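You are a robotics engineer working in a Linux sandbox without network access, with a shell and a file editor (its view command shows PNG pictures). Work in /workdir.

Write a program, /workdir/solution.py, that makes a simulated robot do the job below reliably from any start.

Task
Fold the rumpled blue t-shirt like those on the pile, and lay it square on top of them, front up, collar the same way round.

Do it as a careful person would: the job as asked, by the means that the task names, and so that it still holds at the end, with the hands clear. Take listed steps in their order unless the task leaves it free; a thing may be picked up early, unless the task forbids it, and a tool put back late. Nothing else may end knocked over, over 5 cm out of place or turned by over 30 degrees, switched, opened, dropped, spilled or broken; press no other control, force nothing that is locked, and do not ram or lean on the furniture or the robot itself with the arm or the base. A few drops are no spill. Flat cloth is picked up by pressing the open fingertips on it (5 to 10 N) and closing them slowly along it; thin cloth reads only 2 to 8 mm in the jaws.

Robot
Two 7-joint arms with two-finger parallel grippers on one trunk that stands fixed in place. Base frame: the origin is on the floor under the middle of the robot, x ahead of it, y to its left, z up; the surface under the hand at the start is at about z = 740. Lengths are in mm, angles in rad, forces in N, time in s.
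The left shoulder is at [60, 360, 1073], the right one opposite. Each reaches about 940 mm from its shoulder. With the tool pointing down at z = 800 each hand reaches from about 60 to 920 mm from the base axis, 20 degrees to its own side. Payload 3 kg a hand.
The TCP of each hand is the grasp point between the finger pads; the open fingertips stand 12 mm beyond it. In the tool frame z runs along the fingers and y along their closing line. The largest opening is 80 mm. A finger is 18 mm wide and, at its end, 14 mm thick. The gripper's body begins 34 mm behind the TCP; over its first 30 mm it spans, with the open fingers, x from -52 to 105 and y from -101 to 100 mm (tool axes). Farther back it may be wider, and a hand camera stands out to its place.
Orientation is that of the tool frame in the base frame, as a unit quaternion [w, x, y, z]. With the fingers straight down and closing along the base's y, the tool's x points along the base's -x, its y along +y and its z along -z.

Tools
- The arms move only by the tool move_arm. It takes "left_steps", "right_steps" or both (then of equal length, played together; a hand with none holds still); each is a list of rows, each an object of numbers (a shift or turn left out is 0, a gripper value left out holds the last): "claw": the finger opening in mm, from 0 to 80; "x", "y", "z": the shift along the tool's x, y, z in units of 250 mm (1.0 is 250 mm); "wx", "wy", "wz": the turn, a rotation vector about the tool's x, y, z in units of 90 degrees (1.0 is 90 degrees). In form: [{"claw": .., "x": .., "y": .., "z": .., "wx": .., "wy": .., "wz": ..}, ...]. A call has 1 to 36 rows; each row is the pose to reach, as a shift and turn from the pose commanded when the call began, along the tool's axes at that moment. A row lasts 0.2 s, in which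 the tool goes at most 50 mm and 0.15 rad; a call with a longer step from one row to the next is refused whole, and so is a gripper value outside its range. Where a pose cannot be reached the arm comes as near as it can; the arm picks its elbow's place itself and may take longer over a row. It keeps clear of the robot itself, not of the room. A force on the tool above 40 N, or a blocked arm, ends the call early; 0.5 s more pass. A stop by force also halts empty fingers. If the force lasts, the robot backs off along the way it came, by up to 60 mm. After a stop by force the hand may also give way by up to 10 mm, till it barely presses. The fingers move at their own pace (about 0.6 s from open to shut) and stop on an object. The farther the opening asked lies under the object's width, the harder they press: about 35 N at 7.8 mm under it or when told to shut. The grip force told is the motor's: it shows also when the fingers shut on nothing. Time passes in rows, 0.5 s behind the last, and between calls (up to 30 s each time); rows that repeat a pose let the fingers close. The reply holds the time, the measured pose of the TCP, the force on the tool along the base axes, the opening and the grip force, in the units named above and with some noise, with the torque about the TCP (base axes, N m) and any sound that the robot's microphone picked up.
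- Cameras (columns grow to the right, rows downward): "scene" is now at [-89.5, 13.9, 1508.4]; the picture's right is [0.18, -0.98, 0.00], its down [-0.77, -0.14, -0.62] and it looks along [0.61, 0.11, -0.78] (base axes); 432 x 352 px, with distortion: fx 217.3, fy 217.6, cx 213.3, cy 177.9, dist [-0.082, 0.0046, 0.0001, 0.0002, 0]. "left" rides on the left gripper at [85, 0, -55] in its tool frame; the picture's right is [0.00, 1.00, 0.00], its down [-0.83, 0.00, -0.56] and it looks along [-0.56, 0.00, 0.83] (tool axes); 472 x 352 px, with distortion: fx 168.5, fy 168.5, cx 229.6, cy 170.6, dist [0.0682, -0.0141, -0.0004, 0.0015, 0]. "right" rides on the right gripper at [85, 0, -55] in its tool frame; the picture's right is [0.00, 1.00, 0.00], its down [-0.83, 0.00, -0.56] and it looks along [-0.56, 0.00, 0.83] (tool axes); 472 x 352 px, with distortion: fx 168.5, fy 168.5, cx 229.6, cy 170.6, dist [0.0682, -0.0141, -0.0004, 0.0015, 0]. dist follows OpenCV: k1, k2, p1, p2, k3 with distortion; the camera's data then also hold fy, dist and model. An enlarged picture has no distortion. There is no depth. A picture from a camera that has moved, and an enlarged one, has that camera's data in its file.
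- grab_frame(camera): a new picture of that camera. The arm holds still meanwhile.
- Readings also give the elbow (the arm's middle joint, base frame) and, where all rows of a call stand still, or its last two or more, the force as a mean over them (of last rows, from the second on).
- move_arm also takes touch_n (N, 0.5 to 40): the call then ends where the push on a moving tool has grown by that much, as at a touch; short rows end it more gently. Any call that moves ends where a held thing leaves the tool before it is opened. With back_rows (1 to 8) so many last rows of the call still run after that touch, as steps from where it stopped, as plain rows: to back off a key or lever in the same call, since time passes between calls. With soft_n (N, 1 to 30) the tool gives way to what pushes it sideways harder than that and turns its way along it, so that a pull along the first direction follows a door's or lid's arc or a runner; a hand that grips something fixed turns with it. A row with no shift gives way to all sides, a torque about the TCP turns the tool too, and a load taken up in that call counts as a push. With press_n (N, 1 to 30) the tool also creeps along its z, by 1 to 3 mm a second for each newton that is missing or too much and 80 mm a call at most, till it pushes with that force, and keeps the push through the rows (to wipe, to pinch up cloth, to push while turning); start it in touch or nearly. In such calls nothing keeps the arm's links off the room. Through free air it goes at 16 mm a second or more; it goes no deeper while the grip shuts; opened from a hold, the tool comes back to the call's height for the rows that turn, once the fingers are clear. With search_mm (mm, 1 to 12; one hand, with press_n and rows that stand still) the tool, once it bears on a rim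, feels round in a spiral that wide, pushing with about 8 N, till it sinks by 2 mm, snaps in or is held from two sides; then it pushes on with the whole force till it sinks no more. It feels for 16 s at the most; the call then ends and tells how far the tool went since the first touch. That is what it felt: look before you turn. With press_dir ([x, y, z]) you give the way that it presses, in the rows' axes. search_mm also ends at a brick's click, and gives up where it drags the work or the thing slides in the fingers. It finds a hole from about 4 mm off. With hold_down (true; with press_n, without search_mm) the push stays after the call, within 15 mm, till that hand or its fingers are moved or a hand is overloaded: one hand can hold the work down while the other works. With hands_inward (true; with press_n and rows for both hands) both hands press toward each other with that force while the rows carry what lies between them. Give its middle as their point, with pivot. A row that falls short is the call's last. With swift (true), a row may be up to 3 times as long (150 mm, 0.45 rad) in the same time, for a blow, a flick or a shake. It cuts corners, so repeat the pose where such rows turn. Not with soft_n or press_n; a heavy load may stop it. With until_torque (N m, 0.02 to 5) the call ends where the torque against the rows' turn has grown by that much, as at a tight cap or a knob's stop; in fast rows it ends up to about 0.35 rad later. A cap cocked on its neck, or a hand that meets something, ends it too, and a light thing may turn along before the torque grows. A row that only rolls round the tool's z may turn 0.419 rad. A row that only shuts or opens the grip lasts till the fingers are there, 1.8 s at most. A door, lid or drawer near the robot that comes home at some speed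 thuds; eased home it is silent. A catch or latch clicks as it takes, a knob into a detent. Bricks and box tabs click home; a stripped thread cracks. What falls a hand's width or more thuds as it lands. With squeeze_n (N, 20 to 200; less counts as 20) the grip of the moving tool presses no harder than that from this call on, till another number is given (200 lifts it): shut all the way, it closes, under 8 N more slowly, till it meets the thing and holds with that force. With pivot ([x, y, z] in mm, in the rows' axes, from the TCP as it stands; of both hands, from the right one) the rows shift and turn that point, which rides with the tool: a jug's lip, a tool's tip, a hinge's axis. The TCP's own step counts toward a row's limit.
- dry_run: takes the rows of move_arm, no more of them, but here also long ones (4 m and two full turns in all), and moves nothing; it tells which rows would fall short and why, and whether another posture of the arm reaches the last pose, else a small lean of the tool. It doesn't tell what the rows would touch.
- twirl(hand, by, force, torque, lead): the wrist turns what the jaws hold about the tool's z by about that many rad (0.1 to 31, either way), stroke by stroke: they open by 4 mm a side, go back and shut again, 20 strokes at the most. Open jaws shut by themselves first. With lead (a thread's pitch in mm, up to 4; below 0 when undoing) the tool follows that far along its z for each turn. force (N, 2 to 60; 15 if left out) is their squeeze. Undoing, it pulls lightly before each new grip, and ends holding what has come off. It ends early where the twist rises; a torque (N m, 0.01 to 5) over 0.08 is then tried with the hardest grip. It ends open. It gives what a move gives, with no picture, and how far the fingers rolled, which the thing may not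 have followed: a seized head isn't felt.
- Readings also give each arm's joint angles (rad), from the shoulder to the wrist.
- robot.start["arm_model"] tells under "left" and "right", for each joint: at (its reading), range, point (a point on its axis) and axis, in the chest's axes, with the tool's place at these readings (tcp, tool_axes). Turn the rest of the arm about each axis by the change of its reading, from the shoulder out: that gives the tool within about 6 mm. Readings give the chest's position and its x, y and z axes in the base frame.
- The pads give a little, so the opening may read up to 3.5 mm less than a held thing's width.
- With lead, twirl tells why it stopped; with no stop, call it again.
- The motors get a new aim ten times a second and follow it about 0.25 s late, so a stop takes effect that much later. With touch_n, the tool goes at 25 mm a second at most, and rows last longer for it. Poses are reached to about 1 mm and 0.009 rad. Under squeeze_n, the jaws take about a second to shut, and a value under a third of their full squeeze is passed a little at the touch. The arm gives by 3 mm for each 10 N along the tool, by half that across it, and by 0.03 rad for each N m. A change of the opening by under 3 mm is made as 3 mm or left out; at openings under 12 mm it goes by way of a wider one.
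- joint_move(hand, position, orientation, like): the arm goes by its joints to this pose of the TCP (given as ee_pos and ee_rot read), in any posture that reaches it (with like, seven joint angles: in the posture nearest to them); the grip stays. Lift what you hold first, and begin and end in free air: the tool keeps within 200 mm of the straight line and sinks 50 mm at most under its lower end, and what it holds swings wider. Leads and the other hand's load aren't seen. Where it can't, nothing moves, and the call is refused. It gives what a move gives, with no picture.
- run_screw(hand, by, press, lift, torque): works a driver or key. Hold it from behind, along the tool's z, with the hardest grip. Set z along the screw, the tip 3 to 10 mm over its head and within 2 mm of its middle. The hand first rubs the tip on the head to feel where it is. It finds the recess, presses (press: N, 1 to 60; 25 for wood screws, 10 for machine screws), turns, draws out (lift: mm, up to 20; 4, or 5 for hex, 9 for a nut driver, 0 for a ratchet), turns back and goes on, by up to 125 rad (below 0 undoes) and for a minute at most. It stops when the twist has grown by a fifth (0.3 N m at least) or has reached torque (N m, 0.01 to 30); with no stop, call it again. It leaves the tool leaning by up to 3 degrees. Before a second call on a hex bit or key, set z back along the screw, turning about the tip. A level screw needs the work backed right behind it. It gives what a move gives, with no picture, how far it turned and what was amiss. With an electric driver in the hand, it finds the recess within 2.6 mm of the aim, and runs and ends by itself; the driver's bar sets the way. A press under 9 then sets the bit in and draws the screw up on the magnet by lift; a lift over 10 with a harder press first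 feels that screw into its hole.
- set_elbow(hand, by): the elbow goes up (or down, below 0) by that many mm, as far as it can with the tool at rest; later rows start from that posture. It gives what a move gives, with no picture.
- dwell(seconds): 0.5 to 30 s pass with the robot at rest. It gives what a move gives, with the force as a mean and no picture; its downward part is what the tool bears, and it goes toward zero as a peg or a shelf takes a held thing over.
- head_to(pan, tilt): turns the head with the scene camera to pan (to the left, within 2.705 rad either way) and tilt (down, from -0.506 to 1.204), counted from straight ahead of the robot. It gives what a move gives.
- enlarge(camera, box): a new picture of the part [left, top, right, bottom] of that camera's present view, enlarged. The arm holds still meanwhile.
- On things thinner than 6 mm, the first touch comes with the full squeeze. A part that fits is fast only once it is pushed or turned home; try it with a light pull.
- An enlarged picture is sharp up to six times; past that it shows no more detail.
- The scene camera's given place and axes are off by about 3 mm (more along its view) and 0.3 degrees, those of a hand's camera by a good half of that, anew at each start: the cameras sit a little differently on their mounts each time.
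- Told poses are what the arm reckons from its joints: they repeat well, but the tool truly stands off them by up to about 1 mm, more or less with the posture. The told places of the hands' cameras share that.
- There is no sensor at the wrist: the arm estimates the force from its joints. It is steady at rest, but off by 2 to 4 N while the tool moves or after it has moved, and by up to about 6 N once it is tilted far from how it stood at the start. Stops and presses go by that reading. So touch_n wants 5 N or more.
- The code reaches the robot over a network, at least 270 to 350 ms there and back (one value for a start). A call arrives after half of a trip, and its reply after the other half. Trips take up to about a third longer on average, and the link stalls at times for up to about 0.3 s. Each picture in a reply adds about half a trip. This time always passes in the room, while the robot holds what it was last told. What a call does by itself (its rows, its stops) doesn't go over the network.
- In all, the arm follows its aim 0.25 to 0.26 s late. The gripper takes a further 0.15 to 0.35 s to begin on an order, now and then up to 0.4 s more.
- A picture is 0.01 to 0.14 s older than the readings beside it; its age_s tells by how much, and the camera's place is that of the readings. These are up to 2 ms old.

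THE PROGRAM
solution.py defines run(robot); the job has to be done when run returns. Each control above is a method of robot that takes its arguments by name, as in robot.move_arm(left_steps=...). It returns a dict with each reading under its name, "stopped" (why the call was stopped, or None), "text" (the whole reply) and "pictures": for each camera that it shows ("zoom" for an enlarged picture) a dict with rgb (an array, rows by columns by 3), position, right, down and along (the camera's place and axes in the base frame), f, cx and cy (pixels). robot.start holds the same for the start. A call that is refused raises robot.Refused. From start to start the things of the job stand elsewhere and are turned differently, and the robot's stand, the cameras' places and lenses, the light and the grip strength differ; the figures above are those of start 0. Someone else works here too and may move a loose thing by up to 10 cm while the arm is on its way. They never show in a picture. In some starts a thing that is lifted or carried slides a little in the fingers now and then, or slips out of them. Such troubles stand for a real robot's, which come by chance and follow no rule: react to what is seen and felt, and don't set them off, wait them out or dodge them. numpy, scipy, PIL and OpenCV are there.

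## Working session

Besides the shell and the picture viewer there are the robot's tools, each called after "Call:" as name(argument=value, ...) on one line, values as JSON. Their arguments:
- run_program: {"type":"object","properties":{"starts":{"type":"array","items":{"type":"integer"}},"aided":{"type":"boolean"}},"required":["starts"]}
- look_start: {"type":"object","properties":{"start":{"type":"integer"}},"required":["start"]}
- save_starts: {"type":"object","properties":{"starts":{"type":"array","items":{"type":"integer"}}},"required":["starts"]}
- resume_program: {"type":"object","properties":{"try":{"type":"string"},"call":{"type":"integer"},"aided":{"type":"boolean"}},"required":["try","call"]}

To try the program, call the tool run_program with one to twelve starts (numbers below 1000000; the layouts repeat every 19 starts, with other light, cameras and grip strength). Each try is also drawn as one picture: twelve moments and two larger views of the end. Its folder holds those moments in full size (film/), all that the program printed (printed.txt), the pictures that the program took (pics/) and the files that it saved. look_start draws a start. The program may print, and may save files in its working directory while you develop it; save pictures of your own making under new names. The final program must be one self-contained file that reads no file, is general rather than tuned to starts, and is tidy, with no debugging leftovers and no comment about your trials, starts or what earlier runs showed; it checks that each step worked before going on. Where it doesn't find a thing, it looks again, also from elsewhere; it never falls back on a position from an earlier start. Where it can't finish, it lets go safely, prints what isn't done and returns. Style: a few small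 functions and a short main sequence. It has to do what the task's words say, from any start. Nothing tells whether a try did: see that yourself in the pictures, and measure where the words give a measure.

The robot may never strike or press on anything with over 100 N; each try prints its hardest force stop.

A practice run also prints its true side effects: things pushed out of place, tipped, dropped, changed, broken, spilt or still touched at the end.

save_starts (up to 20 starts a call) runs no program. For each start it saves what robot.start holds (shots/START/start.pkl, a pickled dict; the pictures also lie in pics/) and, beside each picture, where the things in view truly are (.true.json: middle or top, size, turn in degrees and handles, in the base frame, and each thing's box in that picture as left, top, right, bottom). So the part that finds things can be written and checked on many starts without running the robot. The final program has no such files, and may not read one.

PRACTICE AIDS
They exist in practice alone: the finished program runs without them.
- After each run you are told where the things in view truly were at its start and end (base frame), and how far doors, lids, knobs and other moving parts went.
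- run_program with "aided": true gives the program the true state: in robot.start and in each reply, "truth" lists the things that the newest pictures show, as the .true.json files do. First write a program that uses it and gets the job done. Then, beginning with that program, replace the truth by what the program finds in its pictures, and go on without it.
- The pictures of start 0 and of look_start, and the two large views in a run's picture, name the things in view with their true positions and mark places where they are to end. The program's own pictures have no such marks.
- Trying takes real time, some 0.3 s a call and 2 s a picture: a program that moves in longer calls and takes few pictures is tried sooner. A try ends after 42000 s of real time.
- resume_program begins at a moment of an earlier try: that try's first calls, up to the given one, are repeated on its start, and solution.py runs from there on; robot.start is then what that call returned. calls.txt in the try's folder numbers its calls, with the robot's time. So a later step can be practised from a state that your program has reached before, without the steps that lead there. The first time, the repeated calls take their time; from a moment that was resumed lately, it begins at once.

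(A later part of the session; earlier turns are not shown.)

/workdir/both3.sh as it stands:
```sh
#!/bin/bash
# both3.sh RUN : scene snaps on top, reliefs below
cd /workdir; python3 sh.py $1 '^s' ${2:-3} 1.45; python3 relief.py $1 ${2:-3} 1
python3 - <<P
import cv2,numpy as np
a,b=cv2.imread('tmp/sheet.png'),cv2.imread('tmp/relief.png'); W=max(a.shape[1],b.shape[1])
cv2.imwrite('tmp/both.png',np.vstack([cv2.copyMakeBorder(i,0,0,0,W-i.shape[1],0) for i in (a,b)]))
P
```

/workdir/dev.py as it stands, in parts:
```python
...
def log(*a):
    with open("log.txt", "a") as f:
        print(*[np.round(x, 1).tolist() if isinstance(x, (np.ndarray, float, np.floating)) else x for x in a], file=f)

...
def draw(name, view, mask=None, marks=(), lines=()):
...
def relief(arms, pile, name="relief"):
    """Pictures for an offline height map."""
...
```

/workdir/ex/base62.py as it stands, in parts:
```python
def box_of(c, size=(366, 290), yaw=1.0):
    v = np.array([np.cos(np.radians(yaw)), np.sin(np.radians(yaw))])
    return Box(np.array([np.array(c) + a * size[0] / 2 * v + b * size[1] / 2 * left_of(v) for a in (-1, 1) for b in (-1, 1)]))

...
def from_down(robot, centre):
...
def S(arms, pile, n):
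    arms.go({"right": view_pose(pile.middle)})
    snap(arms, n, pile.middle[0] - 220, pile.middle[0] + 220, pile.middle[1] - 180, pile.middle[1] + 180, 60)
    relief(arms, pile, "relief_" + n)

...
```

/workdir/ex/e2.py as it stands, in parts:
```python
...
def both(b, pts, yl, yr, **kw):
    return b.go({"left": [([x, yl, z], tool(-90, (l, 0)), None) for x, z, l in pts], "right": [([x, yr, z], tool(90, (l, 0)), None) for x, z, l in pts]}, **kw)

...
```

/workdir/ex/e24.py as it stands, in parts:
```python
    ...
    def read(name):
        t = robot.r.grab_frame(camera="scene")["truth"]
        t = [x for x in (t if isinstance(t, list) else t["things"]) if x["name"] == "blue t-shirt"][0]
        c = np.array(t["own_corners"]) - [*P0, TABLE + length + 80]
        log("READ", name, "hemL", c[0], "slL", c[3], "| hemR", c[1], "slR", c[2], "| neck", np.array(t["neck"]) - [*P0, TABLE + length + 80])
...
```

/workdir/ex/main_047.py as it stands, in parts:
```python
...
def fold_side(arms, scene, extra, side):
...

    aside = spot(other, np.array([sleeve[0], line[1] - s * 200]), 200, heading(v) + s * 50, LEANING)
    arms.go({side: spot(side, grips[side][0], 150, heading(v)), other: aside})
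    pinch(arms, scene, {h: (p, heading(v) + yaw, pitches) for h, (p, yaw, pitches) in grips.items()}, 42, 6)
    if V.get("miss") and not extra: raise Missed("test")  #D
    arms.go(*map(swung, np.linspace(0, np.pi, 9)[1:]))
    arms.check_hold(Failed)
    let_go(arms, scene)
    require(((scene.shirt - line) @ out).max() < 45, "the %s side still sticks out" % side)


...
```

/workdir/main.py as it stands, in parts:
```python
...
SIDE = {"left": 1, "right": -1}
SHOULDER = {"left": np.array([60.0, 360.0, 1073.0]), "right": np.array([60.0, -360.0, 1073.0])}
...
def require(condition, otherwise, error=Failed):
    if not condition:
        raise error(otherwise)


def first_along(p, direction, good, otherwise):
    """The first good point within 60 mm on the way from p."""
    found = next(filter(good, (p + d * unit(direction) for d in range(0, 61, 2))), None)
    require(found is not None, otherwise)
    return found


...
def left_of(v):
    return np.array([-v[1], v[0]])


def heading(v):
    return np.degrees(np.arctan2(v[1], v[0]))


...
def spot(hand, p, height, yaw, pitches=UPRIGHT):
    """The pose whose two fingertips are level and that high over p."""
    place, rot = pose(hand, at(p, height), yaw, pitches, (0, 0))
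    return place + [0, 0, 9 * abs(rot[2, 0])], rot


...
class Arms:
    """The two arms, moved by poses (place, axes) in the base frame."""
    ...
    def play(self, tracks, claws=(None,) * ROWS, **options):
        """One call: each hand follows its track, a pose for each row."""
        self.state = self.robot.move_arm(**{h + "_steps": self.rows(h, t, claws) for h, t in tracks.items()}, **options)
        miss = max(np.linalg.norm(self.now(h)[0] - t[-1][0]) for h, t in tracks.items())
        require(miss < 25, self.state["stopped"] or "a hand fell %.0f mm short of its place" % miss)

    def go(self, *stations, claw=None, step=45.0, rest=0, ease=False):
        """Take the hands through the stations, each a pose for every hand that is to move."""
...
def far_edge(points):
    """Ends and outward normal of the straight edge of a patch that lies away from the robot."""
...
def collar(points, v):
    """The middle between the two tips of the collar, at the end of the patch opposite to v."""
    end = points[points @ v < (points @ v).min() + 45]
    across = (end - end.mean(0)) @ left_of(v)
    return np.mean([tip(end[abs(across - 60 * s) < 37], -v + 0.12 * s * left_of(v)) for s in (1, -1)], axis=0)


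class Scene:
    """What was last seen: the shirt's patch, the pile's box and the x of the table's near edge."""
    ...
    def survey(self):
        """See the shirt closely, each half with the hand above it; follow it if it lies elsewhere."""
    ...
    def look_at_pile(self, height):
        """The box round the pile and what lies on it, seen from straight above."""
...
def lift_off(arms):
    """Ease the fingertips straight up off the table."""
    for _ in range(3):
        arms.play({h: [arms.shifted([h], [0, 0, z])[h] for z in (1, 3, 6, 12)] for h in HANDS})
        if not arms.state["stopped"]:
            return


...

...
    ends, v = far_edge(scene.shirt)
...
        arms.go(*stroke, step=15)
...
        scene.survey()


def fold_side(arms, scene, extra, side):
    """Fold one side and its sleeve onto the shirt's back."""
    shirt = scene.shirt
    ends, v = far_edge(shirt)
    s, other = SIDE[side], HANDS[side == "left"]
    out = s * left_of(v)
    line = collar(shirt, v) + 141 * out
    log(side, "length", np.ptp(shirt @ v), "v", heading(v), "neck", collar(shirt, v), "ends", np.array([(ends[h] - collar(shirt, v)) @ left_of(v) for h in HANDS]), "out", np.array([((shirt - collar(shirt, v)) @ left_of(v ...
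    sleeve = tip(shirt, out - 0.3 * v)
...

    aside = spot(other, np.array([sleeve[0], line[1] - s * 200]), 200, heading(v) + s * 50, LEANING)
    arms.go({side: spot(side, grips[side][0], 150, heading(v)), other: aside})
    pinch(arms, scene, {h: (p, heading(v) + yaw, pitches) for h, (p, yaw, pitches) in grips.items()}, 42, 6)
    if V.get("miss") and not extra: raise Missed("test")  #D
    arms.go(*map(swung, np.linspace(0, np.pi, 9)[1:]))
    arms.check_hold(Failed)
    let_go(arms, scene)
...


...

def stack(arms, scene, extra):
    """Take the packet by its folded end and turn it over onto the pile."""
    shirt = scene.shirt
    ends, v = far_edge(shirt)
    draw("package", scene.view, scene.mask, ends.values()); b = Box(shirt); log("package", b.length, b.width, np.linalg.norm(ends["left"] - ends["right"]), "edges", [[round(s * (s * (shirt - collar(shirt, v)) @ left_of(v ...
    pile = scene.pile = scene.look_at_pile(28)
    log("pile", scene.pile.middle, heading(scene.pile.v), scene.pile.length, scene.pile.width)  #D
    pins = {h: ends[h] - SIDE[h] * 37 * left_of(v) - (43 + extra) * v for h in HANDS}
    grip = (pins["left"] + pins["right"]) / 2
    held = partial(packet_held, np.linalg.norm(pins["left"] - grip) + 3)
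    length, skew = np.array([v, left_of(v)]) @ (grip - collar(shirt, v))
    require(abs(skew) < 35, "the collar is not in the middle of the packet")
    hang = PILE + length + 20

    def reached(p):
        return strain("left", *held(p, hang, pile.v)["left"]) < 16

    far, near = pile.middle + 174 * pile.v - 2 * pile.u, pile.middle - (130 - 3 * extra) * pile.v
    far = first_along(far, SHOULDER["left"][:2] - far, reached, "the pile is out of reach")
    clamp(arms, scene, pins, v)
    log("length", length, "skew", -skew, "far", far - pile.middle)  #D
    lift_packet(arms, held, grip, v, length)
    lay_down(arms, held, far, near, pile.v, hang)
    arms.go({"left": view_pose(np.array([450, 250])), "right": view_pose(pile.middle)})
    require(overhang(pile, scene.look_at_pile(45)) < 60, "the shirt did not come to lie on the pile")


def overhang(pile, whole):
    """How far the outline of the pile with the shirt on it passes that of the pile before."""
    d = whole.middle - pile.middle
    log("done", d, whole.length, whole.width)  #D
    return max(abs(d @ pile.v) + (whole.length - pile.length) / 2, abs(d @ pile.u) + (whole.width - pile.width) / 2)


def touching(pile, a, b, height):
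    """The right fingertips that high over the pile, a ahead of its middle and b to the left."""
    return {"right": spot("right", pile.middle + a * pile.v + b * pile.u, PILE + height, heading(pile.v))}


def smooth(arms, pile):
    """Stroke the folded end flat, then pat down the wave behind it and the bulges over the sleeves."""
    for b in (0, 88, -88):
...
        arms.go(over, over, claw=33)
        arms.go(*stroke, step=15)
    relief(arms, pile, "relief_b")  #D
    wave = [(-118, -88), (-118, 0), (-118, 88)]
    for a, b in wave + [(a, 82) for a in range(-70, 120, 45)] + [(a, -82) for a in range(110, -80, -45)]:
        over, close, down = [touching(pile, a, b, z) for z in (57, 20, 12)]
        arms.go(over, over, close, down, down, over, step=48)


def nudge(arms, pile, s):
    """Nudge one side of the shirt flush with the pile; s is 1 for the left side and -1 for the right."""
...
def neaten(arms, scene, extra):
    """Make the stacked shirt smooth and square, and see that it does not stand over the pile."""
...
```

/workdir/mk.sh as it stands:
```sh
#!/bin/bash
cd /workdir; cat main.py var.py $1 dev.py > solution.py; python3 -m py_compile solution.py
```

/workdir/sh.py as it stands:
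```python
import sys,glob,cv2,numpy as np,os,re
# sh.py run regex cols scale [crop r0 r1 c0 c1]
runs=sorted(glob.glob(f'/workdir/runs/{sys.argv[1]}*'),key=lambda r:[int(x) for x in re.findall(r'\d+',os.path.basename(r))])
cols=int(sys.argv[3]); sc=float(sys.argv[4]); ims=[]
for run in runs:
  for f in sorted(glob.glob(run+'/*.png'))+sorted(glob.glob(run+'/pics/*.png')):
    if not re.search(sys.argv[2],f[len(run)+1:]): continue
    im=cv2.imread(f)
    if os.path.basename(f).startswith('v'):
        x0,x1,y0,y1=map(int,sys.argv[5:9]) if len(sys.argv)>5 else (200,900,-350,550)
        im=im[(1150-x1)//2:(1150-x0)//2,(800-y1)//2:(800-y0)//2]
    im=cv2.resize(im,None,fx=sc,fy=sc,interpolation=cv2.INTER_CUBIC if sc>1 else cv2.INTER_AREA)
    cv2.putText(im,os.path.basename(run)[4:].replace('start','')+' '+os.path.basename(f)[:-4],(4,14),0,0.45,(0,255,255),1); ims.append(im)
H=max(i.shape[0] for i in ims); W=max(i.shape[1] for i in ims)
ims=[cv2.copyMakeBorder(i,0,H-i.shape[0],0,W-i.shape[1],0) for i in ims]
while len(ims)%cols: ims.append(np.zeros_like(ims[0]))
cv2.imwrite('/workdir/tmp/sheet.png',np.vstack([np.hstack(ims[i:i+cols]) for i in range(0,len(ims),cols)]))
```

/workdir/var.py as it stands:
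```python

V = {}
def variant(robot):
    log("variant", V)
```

```bash
cd /workdir; cat > both4.sh <<'E'
#!/bin/bash
cd /workdir; python3 sh.py $1 '^z' 2 0.75; cp tmp/sheet.png tmp/a.png; ./both3.sh $1; python3 - <<'P'
import cv2,numpy as np
a,b=cv2.imread('tmp/a.png'),cv2.imread('tmp/both.png'); W=max(a.shape[1],b.shape[1])
cv2.imwrite('tmp/both.png',np.vstack([cv2.copyMakeBorder(i,0,0,0,W-i.shape[1],0) for i in (a,b)])[:, :1530])
P
E
chmod +x both4.sh; ./both4.sh 052; grep -h "MISSED\|truth" runs/052*/log.txt | sed 's/.*neck/neck/' | uniq
```

```text
13 far-14 near+14 L+15 R+10 | h 29 sd 8.7 max 46 steep 10% | L 146 148 158 155 155 155 125 | R 151 152 148 146 145 132 106
13 far-15 near+17 L+15 R+10 | h 28 sd 9.0 max 46 steep 8% | L 148 150 158 156 155 155 124 | R 151 152 148 146 145 132 109
13 far-15 near+18 L+12 R+11 | h 24 sd 7.9 max 40 steep 7% | L 144 148 155 154 154 152 122 | R 151 154 150 148 145 132  96
neck: [682, -458, 781]}
neck: [681, -459, 781]}
neck: [679, -458, 781]}
```

View /workdir/tmp/both.png

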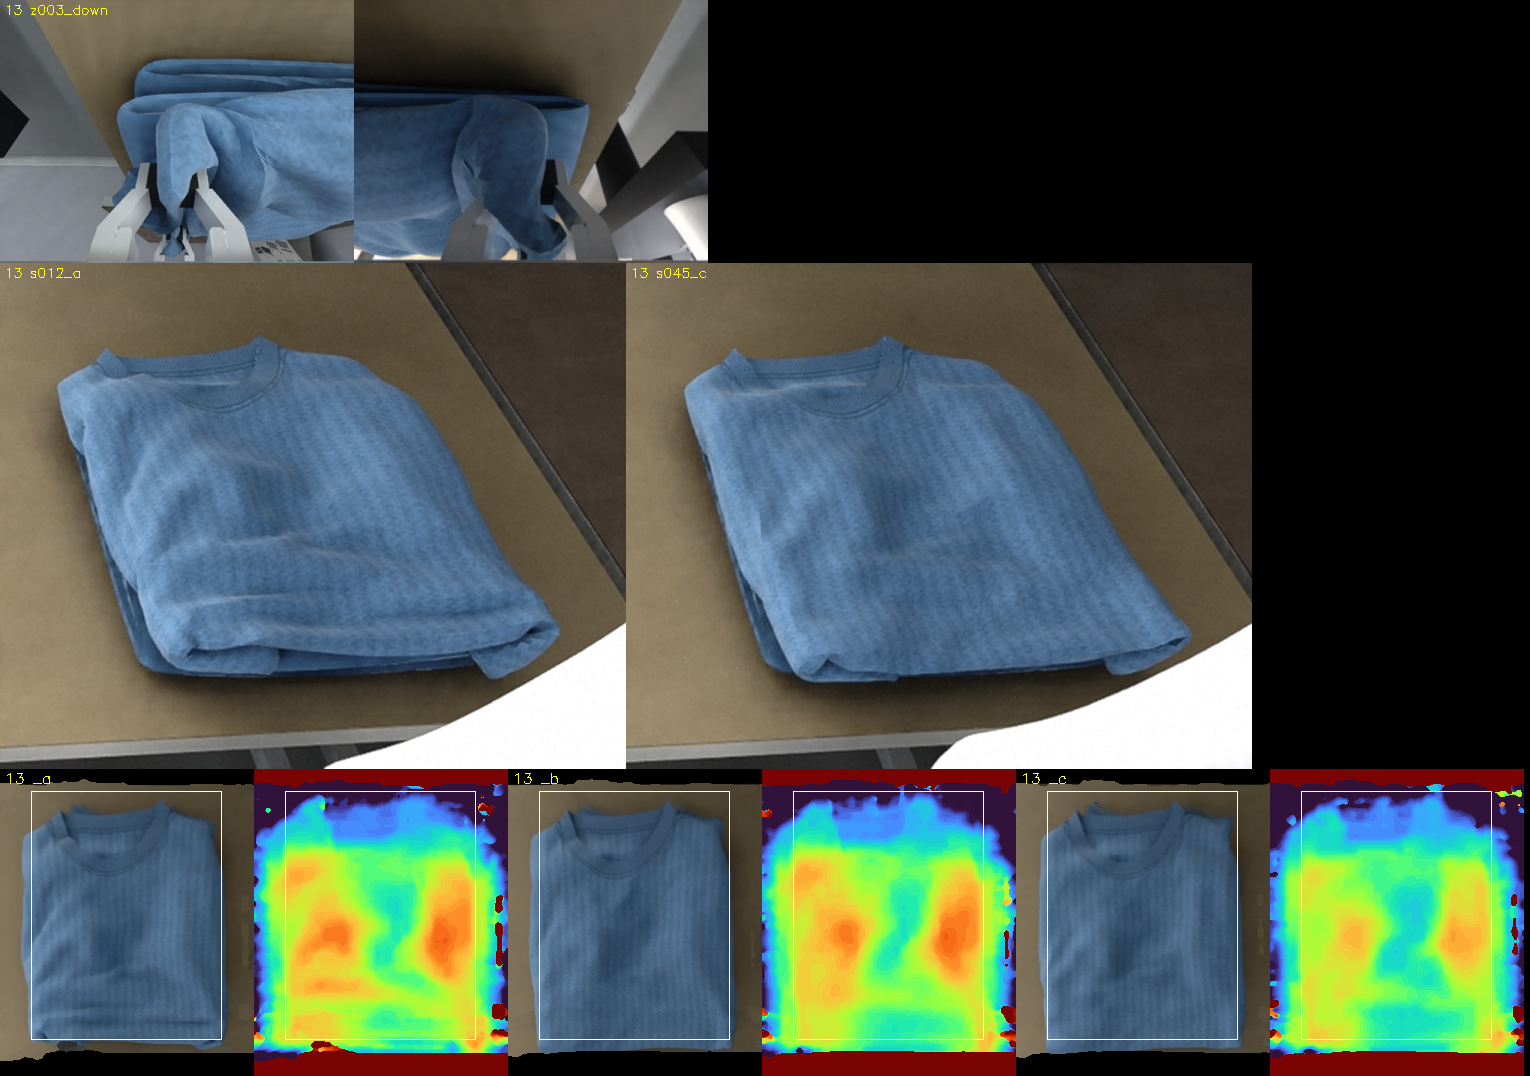

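```bash
cd /workdir; sed -n 44,54p runs/050_start13/calls.txt | tr '\n' ';'; grep "^right length\|^left length" runs/050_start13/log.txt; python3 - <<'E'
s=open('main.py').read()
s=s.replace('''def fold_side(arms, scene, extra, side):''','''def draw_in(arms, scene, side, line):
    """Where the far end of a folded side lies outside its line, stroke the flap inward."""
    ends, v = far_edge(scene.shirt)
    out = SIDE[side] * left_of(v)
    excess = (ends[side] - line) @ out
    log("excess", side, excess)  #D
    if excess > 8:
        start = ends[side] - 30 * out - 65 * v
        over, *stroke, clear = [{side: spot(side, start - x * out, z, heading(-out))}
                                for x, z in ((0, 90), (0, 11), (2 * excess, 11), (2 * excess, 90))]
        arms.go(over, claw=60)
        arms.go(*stroke, step=15)
        arms.go(clear)
        scene.survey()


def fold_side(arms, scene, extra, side):''')
s=s.replace('''    require(((scene.shirt - line) @ out).max() < 45, "the %s side still sticks out" % side)
''','''    require(((scene.shirt - line) @ out).max() < 60, "the %s side still sticks out" % side)
    draw_in(arms, scene, side, line)
''')
open('main.py','w').write(s)
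E
cat ex/base62.py > ex/e44.py; cat >> ex/e44.py <<'E'

def run(robot):
    arms = Arms(robot); scene = Scene(arms)
    arms.state = robot.dwell(seconds=0.5)
    scene.pile = box_of((514.4, -484.5)); scene.centre = np.array([490., 70])
    scene.survey()
    ends, v = far_edge(scene.shirt); line = collar(scene.shirt, v) - 141 * left_of(v)
    draw("before", scene.view, scene.mask, ends.values(), [(line - 400 * v, line + 400 * v)])
    draw_in(arms, scene, "right", line)
    ends, v = far_edge(scene.shirt); log("after", (ends["right"] - line) @ -left_of(v))
    draw("after", scene.view, scene.mask, ends.values(), [(line - 400 * v, line + 400 * v)])
    stack(arms, scene, 0); neaten(arms, scene, 0)
E
./mk.sh ex/e44.py
```

```text
44 85.8 s move_arm;45 90.6 s move_arm;46 92.2 s move_arm;47 93.6 s move_arm;48 96.0 s move_arm;49 98.1 s move_arm;50 102.2 s joint_move;51 102.5 s grab_frame;52 103.0 s grab_frame;53 106.0 s move_arm;54 106.3 s grab_frame;left length 382.2 v -1.2 neck [315.1, 76.0] ends [246.8, -239.2] out [288.4, 309.6]
right length 378.3 v -1.4 neck [316.2, 76.6] ends [134.1, -234.9] out [144.1, 307.6]
```

Call:
resume_program(try="050_start13", call=52, aided=true)

```text
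start 13: the program ran to its end; ended at 277 s after 82 calls; force stops 0; side effects: none; picture: runs/053_start13/film.png
truly, at the start (base frame, mm): blue t-shirt middle [622.0, -20.0, 751.0], its own corners (two of the hem, then the upper outer ends) [[361.0, 193.0, 742.0], [395.0, -247.0, 741.0], [778.0, -268.0, 763.0], [750.0, 222.0, 741.0]], the middle of its top edge [781.0, -23.0, 742.0], 56% lying open; folded blue t-shirt middle [524.0, -484.0, 769.0], turned -89.0 degrees; folded blue t-shirt middle [541.0, -479.0, 749.0], turned -91.0 degrees
truly, at the end (base frame, mm): blue t-shirt middle [484.0, -476.0, 792.0], its own corners (two of the hem, then the upper outer ends) [[586.0, -438.0, 781.0], [548.0, -536.0, 783.0], [488.0, -509.0, 785.0], [542.0, -452.0, 780.0]], the middle of its top edge [677.0, -463.0, 781.0], 28% lying open; folded blue t-shirt middle [524.0, -484.0, 769.0], turned -89.0 degrees; folded blue t-shirt middle [541.0, -479.0, 749.0], turned -91.0 degrees
```

```bash
cd /workdir; grep -v "^#\|truth\|wrong" runs/053*/log.txt | cut -c1-200; python3 sh.py 053 '^v.*(before|after)' 2 1.6 250 800 -200 350; cp tmp/sheet.png tmp/a.png; python3 relief.py 053 3 1;  python3 - <<'P'
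import cv2,numpy as np
a,b=cv2.imread('tmp/a.png'),cv2.imread('tmp/relief.png'); W=max(a.shape[1],b.shape[1])
cv2.imwrite('tmp/both.png',np.vstack([cv2.copyMakeBorder(i,0,0,0,W-i.shape[1],0) for i in (a,b)])[:, :1530])
P
```

```text
excess right 31.1
after -9.4
package 378.8 287.6 260.1 edges [[144, 143, 143, 138, 132], [-142, -143, -141, -136, -132]]
pile [514.4, -484.3] 1.0 360.9 285.8
length 329.1 skew 0.1 far [158.5, 21.9]
done [-12.5, 8.8] 375.3 297.9
done [-13.7, 6.6] 372.1 296.4
13 far-23 near+17 L+14 R-4 | h 34 sd 9.7 max 53 steep 21% | L 137 142 143 152 155 157 136 | R 139 134 128 128 133 127  71
13 far-21 near+15 L+14 R-3 | h 33 sd 9.6 max 52 steep 16% | L 140 143 143 152 155 157 130 | R 140 136 131 128 131 127  77
13 far-24 near+17 L+11 R-1 | h 27 sd 7.3 max 40 steep 7% | L 142 142 146 149 151 152 127 | R 140 139 133 133 133 127  71
```

View /workdir/tmp/both.png

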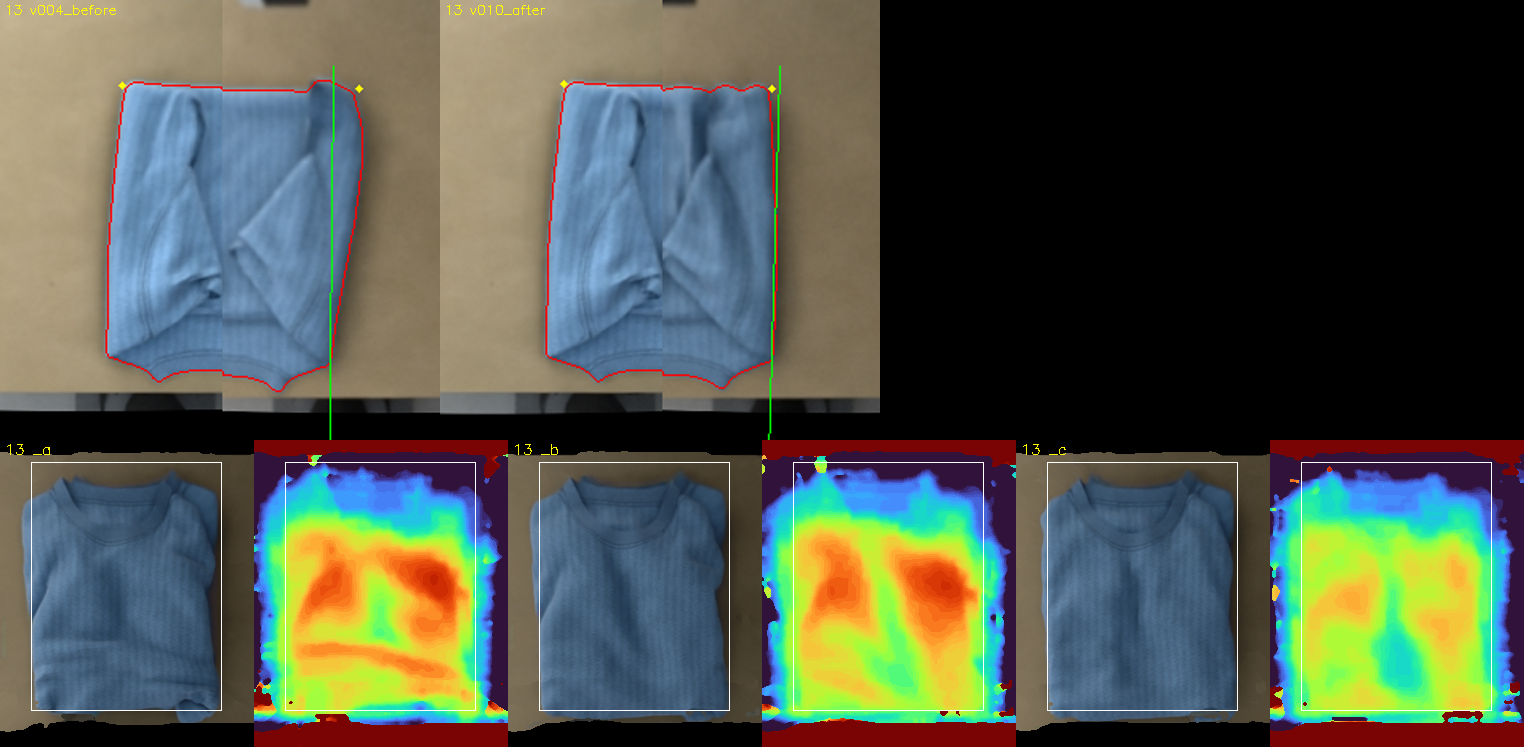

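```bash
cd /workdir; python3 - <<'E'
s=open('main.py').read()
s=s.replace("(2 * excess, 11), (2 * excess, 90)","(1.5 * excess, 11), (1.5 * excess, 90)")
s=s.replace('''def smooth(arms, pile):''','''def tug(arms, pile, a, b):
    """Press on the back of the neck and slide the shirt home; it lies a too far ahead and b too far left."""
    arms.go(*[touching(pile, 145 + a, b, z) for z in (90, 30, 8)], claw=36, step=30)
    slide = [touching(pile, 145 + a * k, b * k, 8)["right"] for k in (1, 1, 1, 1, 1, 0.8, 0.6, 0.4, 0.2, 0)]
    arms.play({"right": slide}, press_n=6)
    lift_off(arms)
    arms.go(touching(pile, 145, 0, 90))


def smooth(arms, pile):''')
open('main.py','w').write(s)
E
cat ex/base62.py > ex/e45.py; cat >> ex/e45.py <<'E'

def run(robot):
    V["mode"] = "new"
    arms, scene, pile = from_down(robot, (514.4, -484.5)); pile.length, pile.width = 361, 286
    S(arms, pile, "a"); overhang(pile, scene.look_at_pile(45))
    tug(arms, pile, -18, 20)
    S(arms, pile, "a2"); overhang(pile, scene.look_at_pile(45))
    smooth(arms, pile)
    for s in SIDE.values(): nudge(arms, pile, s)
    S(arms, pile, "c"); overhang(pile, scene.look_at_pile(45))
E
./mk.sh ex/e45.py
```

```text
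(no output)
```

Call:
resume_program(try="050_start13", call=66, aided=true)

```text
start 13: the program ran to its end; ended at 286 s after 81 calls; force stops 0; side effects: none; picture: runs/054_start13/film.png
truly, at the start (base frame, mm): blue t-shirt middle [622.0, -20.0, 751.0], its own corners (two of the hem, then the upper outer ends) [[361.0, 193.0, 742.0], [395.0, -247.0, 741.0], [778.0, -268.0, 763.0], [750.0, 222.0, 741.0]], the middle of its top edge [781.0, -23.0, 742.0], 56% lying open; folded blue t-shirt middle [524.0, -484.0, 769.0], turned -89.0 degrees; folded blue t-shirt middle [541.0, -479.0, 749.0], turned -91.0 degrees
truly, at the end (base frame, mm): blue t-shirt middle [488.0, -483.0, 791.0], its own corners (two of the hem, then the upper outer ends) [[563.0, -437.0, 781.0], [554.0, -560.0, 781.0], [487.0, -545.0, 782.0], [537.0, -446.0, 780.0]], the middle of its top edge [687.0, -470.0, 781.0], 30% lying open; folded blue t-shirt middle [541.0, -479.0, 749.0], turned -91.0 degrees
```

```bash
cd /workdir; rm -f runs/054*/relief_b.pkl; ./both3.sh 054; grep -h "MISSED\|truth\|^done" runs/054*/log.txt | sed 's/.*neck/neck/' | uniq; grep -h "^#.*move_arm" runs/054*/log.txt | sed 's/ q\[[^]]*\]//g; s/l\[.* r\[/r[/' | sed -n 13,20p | cut -c1-200
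```

```text
13 far-14 near+14 L+15 R+10 | h 29 sd 8.8 max 46 steep 10% | L 146 148 158 155 155 155 125 | R 150 152 148 146 145 132 106
13 far-11 near+15 L+8 R+10 | h 23 sd 8.4 max 40 steep 8% | L 144 146 150 149 149 148 122 | R 150 152 150 150 148 136 127
13 far-8 near+14 L+9 R+10 | h 27 sd 10.1 max 46 steep 13% | L 146 143 150 148 152 148 120 | R 150 151 148 148 148 134 126
neck: [682, -458, 781]}
neck: [681, -459, 781]}
done [-12.8, 3.2] 382.2 319.2
neck: [689, -471, 781]}
done [-6.4, -1.5] 384.0 316.0
neck: [687, -470, 781]}
done [-9.7, -0.4] 385.2 311.6
#19 move_arm t=175.5/322 r[640,-462,799] F1.1 o35.8
#20 move_arm t=178.3/380 r[659,-481,793] F7.4 o35.4
#21 move_arm t=179.9/412 r[659,-482,802] F-1.1 o35.8
#22 move_arm t=181.2/424 r[659,-482,880] F-0.8 o35.8
#23 move_arm t=183.1/425 r[584,-484,1126] F-2.2 o35.8
#25 move_arm t=185.2/427 r[552,-375,1145] F-0.1 o35.8
#26 move_arm t=187.6/429 r[642,-486,1145] F-0.9 o35.8
#27 move_arm t=189.8/431 r[552,-594,1144] F-0.7 o35.8
```

View /workdir/tmp/both.png

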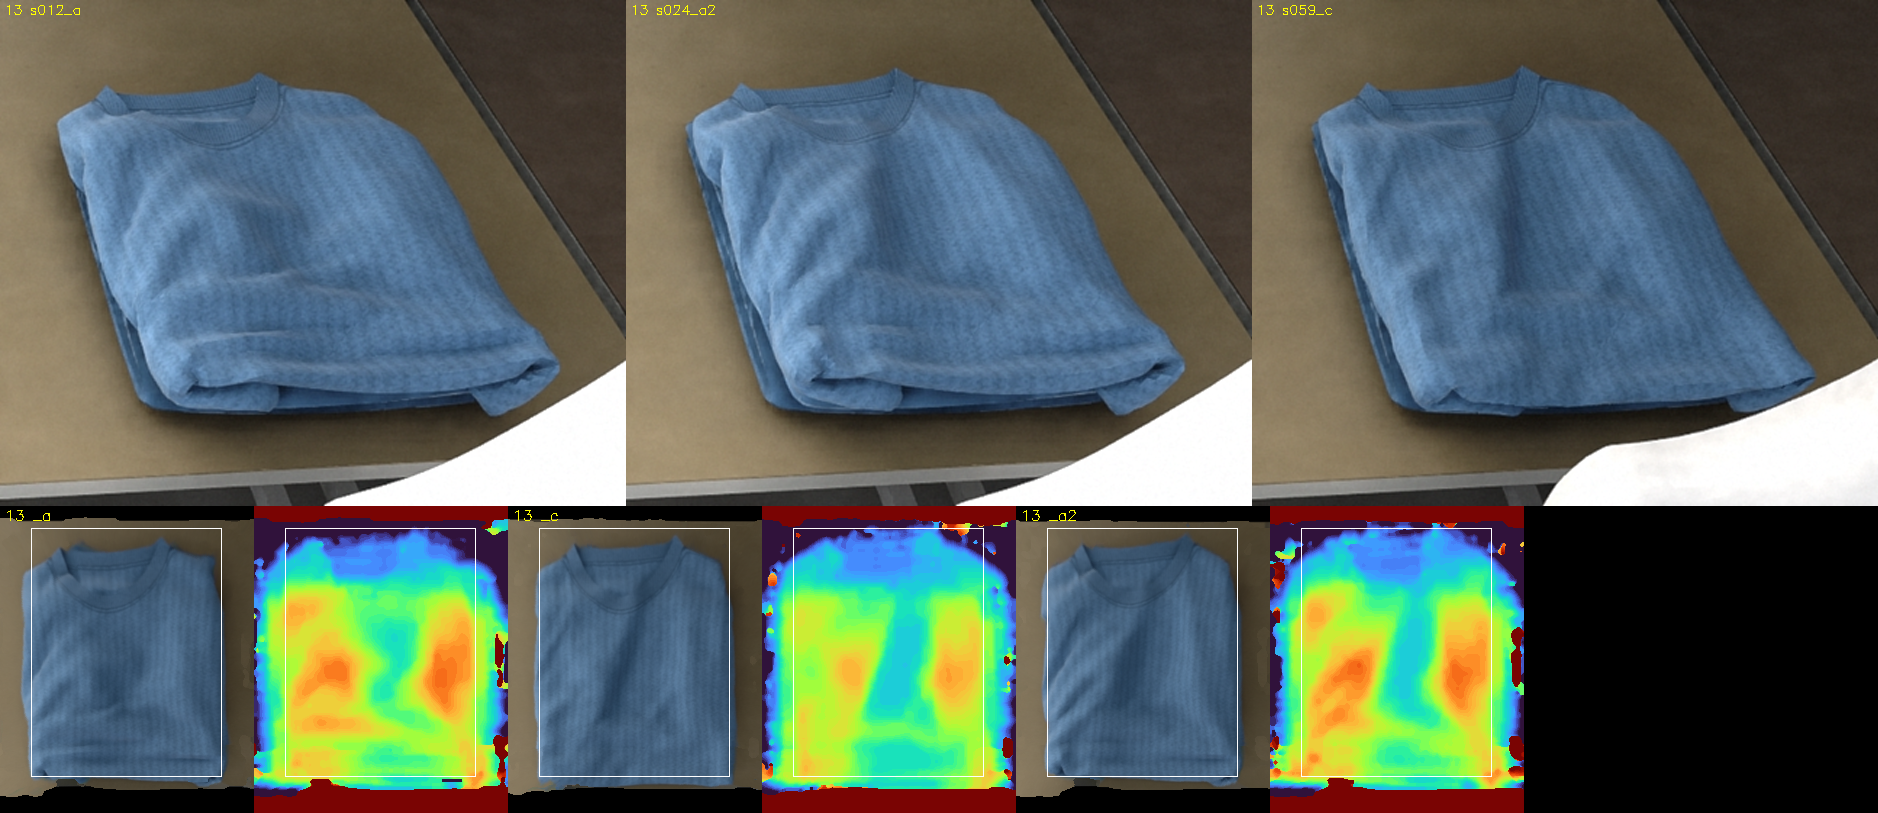

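```bash
cd /workdir; python3 - <<'E'
s=open('main.py').read()
i,j=s.index('def tug(arms'),s.index('def smooth(arms')
s=s[:i]+s[j:]
i,j=s.index('def touching(pile'),s.index('def smooth(arms')
touch=s[i:j]; s=s[:i]+s[j:]
s=s.replace('def stack(arms, scene, extra):', touch+'''def tug(arms, pile, a, b):
    """Press on the back of the neck and slide it home; it lies a too far ahead and b too far to the left."""
    arms.go(*[touching(pile, 145 + a, b, z) for z in (90, 30, 8)], claw=36, step=30)
    shares = [1] * 4 + list(np.linspace(1, -0.6, 9))
    arms.play({"right": [touching(pile, 145 + a * k, b * k, 8)["right"] for k in shares]}, press_n=6)
    lift_off(arms)
    arms.go(touching(pile, 145, 0, 90))


def stack(arms, scene, extra):''')
s=s.replace('''    far, near = pile.middle + 174 * pile.v - 2 * pile.u, pile.middle - (130 - 3 * extra) * pile.v
    far = first_along(far, SHOULDER["left"][:2] - far, reached, "the pile is out of reach")
''','''    home, near = pile.middle + 174 * pile.v - 2 * pile.u, pile.middle - (130 - 3 * extra) * pile.v
    far = first_along(home, SHOULDER["left"][:2] - home, reached, "the pile is out of reach")
''')
s=s.replace('''"the shirt did not come to lie on the pile")
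''','''"the shirt did not come to lie on the pile")
    if np.linalg.norm(far - home) > 7:
        relief(arms, pile, "relief_0")  #D
        tug(arms, pile, (far - home) @ pile.v, (far - home) @ pile.u)
''')
s=s.replace('''    require(((scene.shirt - line) @ out).max() < 60, "the %s side still sticks out" % side)
    draw_in(arms, scene, side, line)
''','''    draw_in(arms, scene, side, line)
    require(((scene.shirt - line) @ out).max() < 45, "the %s side still sticks out" % side)
''').replace("    if excess > 8:\n","    if 8 < excess < 55:\n")
s=s.replace('''    relief(arms, pile, "relief_b")  #D
''','')
open('main.py','w').write(s)
E
sed -n '/^def draw_in/,/^def fold_side/p;/^def touching/,/^def nudge/p' main.py; ./mk.sh
```

```text
def draw_in(arms, scene, side, line):
    """Where the far end of a folded side lies outside its line, stroke the flap inward."""
    ends, v = far_edge(scene.shirt)
    out = SIDE[side] * left_of(v)
    excess = (ends[side] - line) @ out
    log("excess", side, excess)  #D
    if 8 < excess < 55:
        start = ends[side] - 30 * out - 65 * v
        over, *stroke, clear = [{side: spot(side, start - x * out, z, heading(-out))}
                                for x, z in ((0, 90), (0, 11), (1.5 * excess, 11), (1.5 * excess, 90))]
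        arms.go(over, claw=60)
        arms.go(*stroke, step=15)
        arms.go(clear)
        scene.survey()


def fold_side(arms, scene, extra, side):
def touching(pile, a, b, height):
    """The right fingertips that high over the pile, a ahead of its middle and b to the left."""
    return {"right": spot("right", pile.middle + a * pile.v + b * pile.u, PILE + height, heading(pile.v))}


def tug(arms, pile, a, b):
    """Press on the back of the neck and slide it home; it lies a too far ahead and b too far to the left."""
    arms.go(*[touching(pile, 145 + a, b, z) for z in (90, 30, 8)], claw=36, step=30)
    shares = [1] * 4 + list(np.linspace(1, -0.6, 9))
    arms.play({"right": [touching(pile, 145 + a * k, b * k, 8)["right"] for k in shares]}, press_n=6)
    lift_off(arms)
    arms.go(touching(pile, 145, 0, 90))


def stack(arms, scene, extra):
    """Take the packet by its folded end and turn it over onto the pile."""
    shirt = scene.shirt
    ends, v = far_edge(shirt)
    draw("package", scene.view, scene.mask, ends.values()); b = Box(shirt); log("package", b.length, b.width, np.linalg.norm(ends["left"] - ends["right"]), "edges", [[round(s * (s * (shirt - collar(shirt, v)) @ left_of(v))[abs((shirt - collar(shirt, v)) @ v - a) < 4].max()) for a in (70, 130, 200, 270, 330)] for s in (1, -1)])  #D
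    pile = scene.pile = scene.look_at_pile(28)
    log("pile", scene.pile.middle, heading(scene.pile.v), scene.pile.length, scene.pile.width)  #D
    pins = {h: ends[h] - SIDE[h] * 37 * left_of(v) - (43 + extra) * v for h in HANDS}
    grip = (pins["left"] + pins["right"]) / 2
    held = partial(packet_held, np.linalg.norm(pins["left"] - grip) + 3)
    length, skew = np.array([v, left_of(v)]) @ (grip - collar(shirt, v))
    require(abs(skew) < 35, "the collar is not in the middle of the packet")
    hang = PILE + length + 20

    def reached(p):
        return strain("left", *held(p, hang, pile.v)["left"]) < 16

    home, near = pile.middle + 174 * pile.v - 2 * pile.u, pile.middle - (130 - 3 * extra) * pile.v
    far = first_along(home, SHOULDER["left"][:2] - home, reached, "the pile is out of reach")
    clamp(arms, scene, pins, v)
    log("length", length, "skew", -skew, "far", far - pile.middle)  #D
    lift_packet(arms, held, grip, v, length)
    lay_down(arms, held, far, near, pile.v, hang)
    arms.go({"left": view_pose(np.array([450, 250])), "right": view_pose(pile.middle)})
    require(overhang(pile, scene.look_at_pile(45)) < 60, "the shirt did not come to lie on the pile")
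    if np.linalg.norm(far - home) > 7:
        relief(arms, pile, "relief_0")  #D
        tug(arms, pile, (far - home) @ pile.v, (far - home) @ pile.u)


def overhang(pile, whole):
    """How far the outline of the pile with the shirt on it passes that of the pile before."""
    d = whole.middle - pile.middle
    log("done", d, whole.length, whole.width)  #D
    return max(abs(d @ pile.v) + (whole.length - pile.length) / 2, abs(d @ pile.u) + (whole.width - pile.width) / 2)


def smooth(arms, pile):
    """Stroke the folded end flat, then pat down the wave behind it and the bulges over the sleeves."""
    for b in (0, 88, -88):
        over, *stroke = [touching(pile, a, b, z) for a, z in ((-135, 62), (-141, 24), (-178, 15), (-180, 15), (-180, 62))]
        arms.go(over, over, claw=33)
        arms.go(*stroke, step=15)
    wave = [(-118, -88), (-118, 0), (-118, 88)]
    for a, b in wave + [(a, 82) for a in range(-70, 120, 45)] + [(a, -82) for a in range(110, -80, -45)]:
        over, close, down = [touching(pile, a, b, z) for z in (57, 20, 12)]
        arms.go(over, over, close, down, down, over, step=48)


def nudge(arms, pile, s):
```

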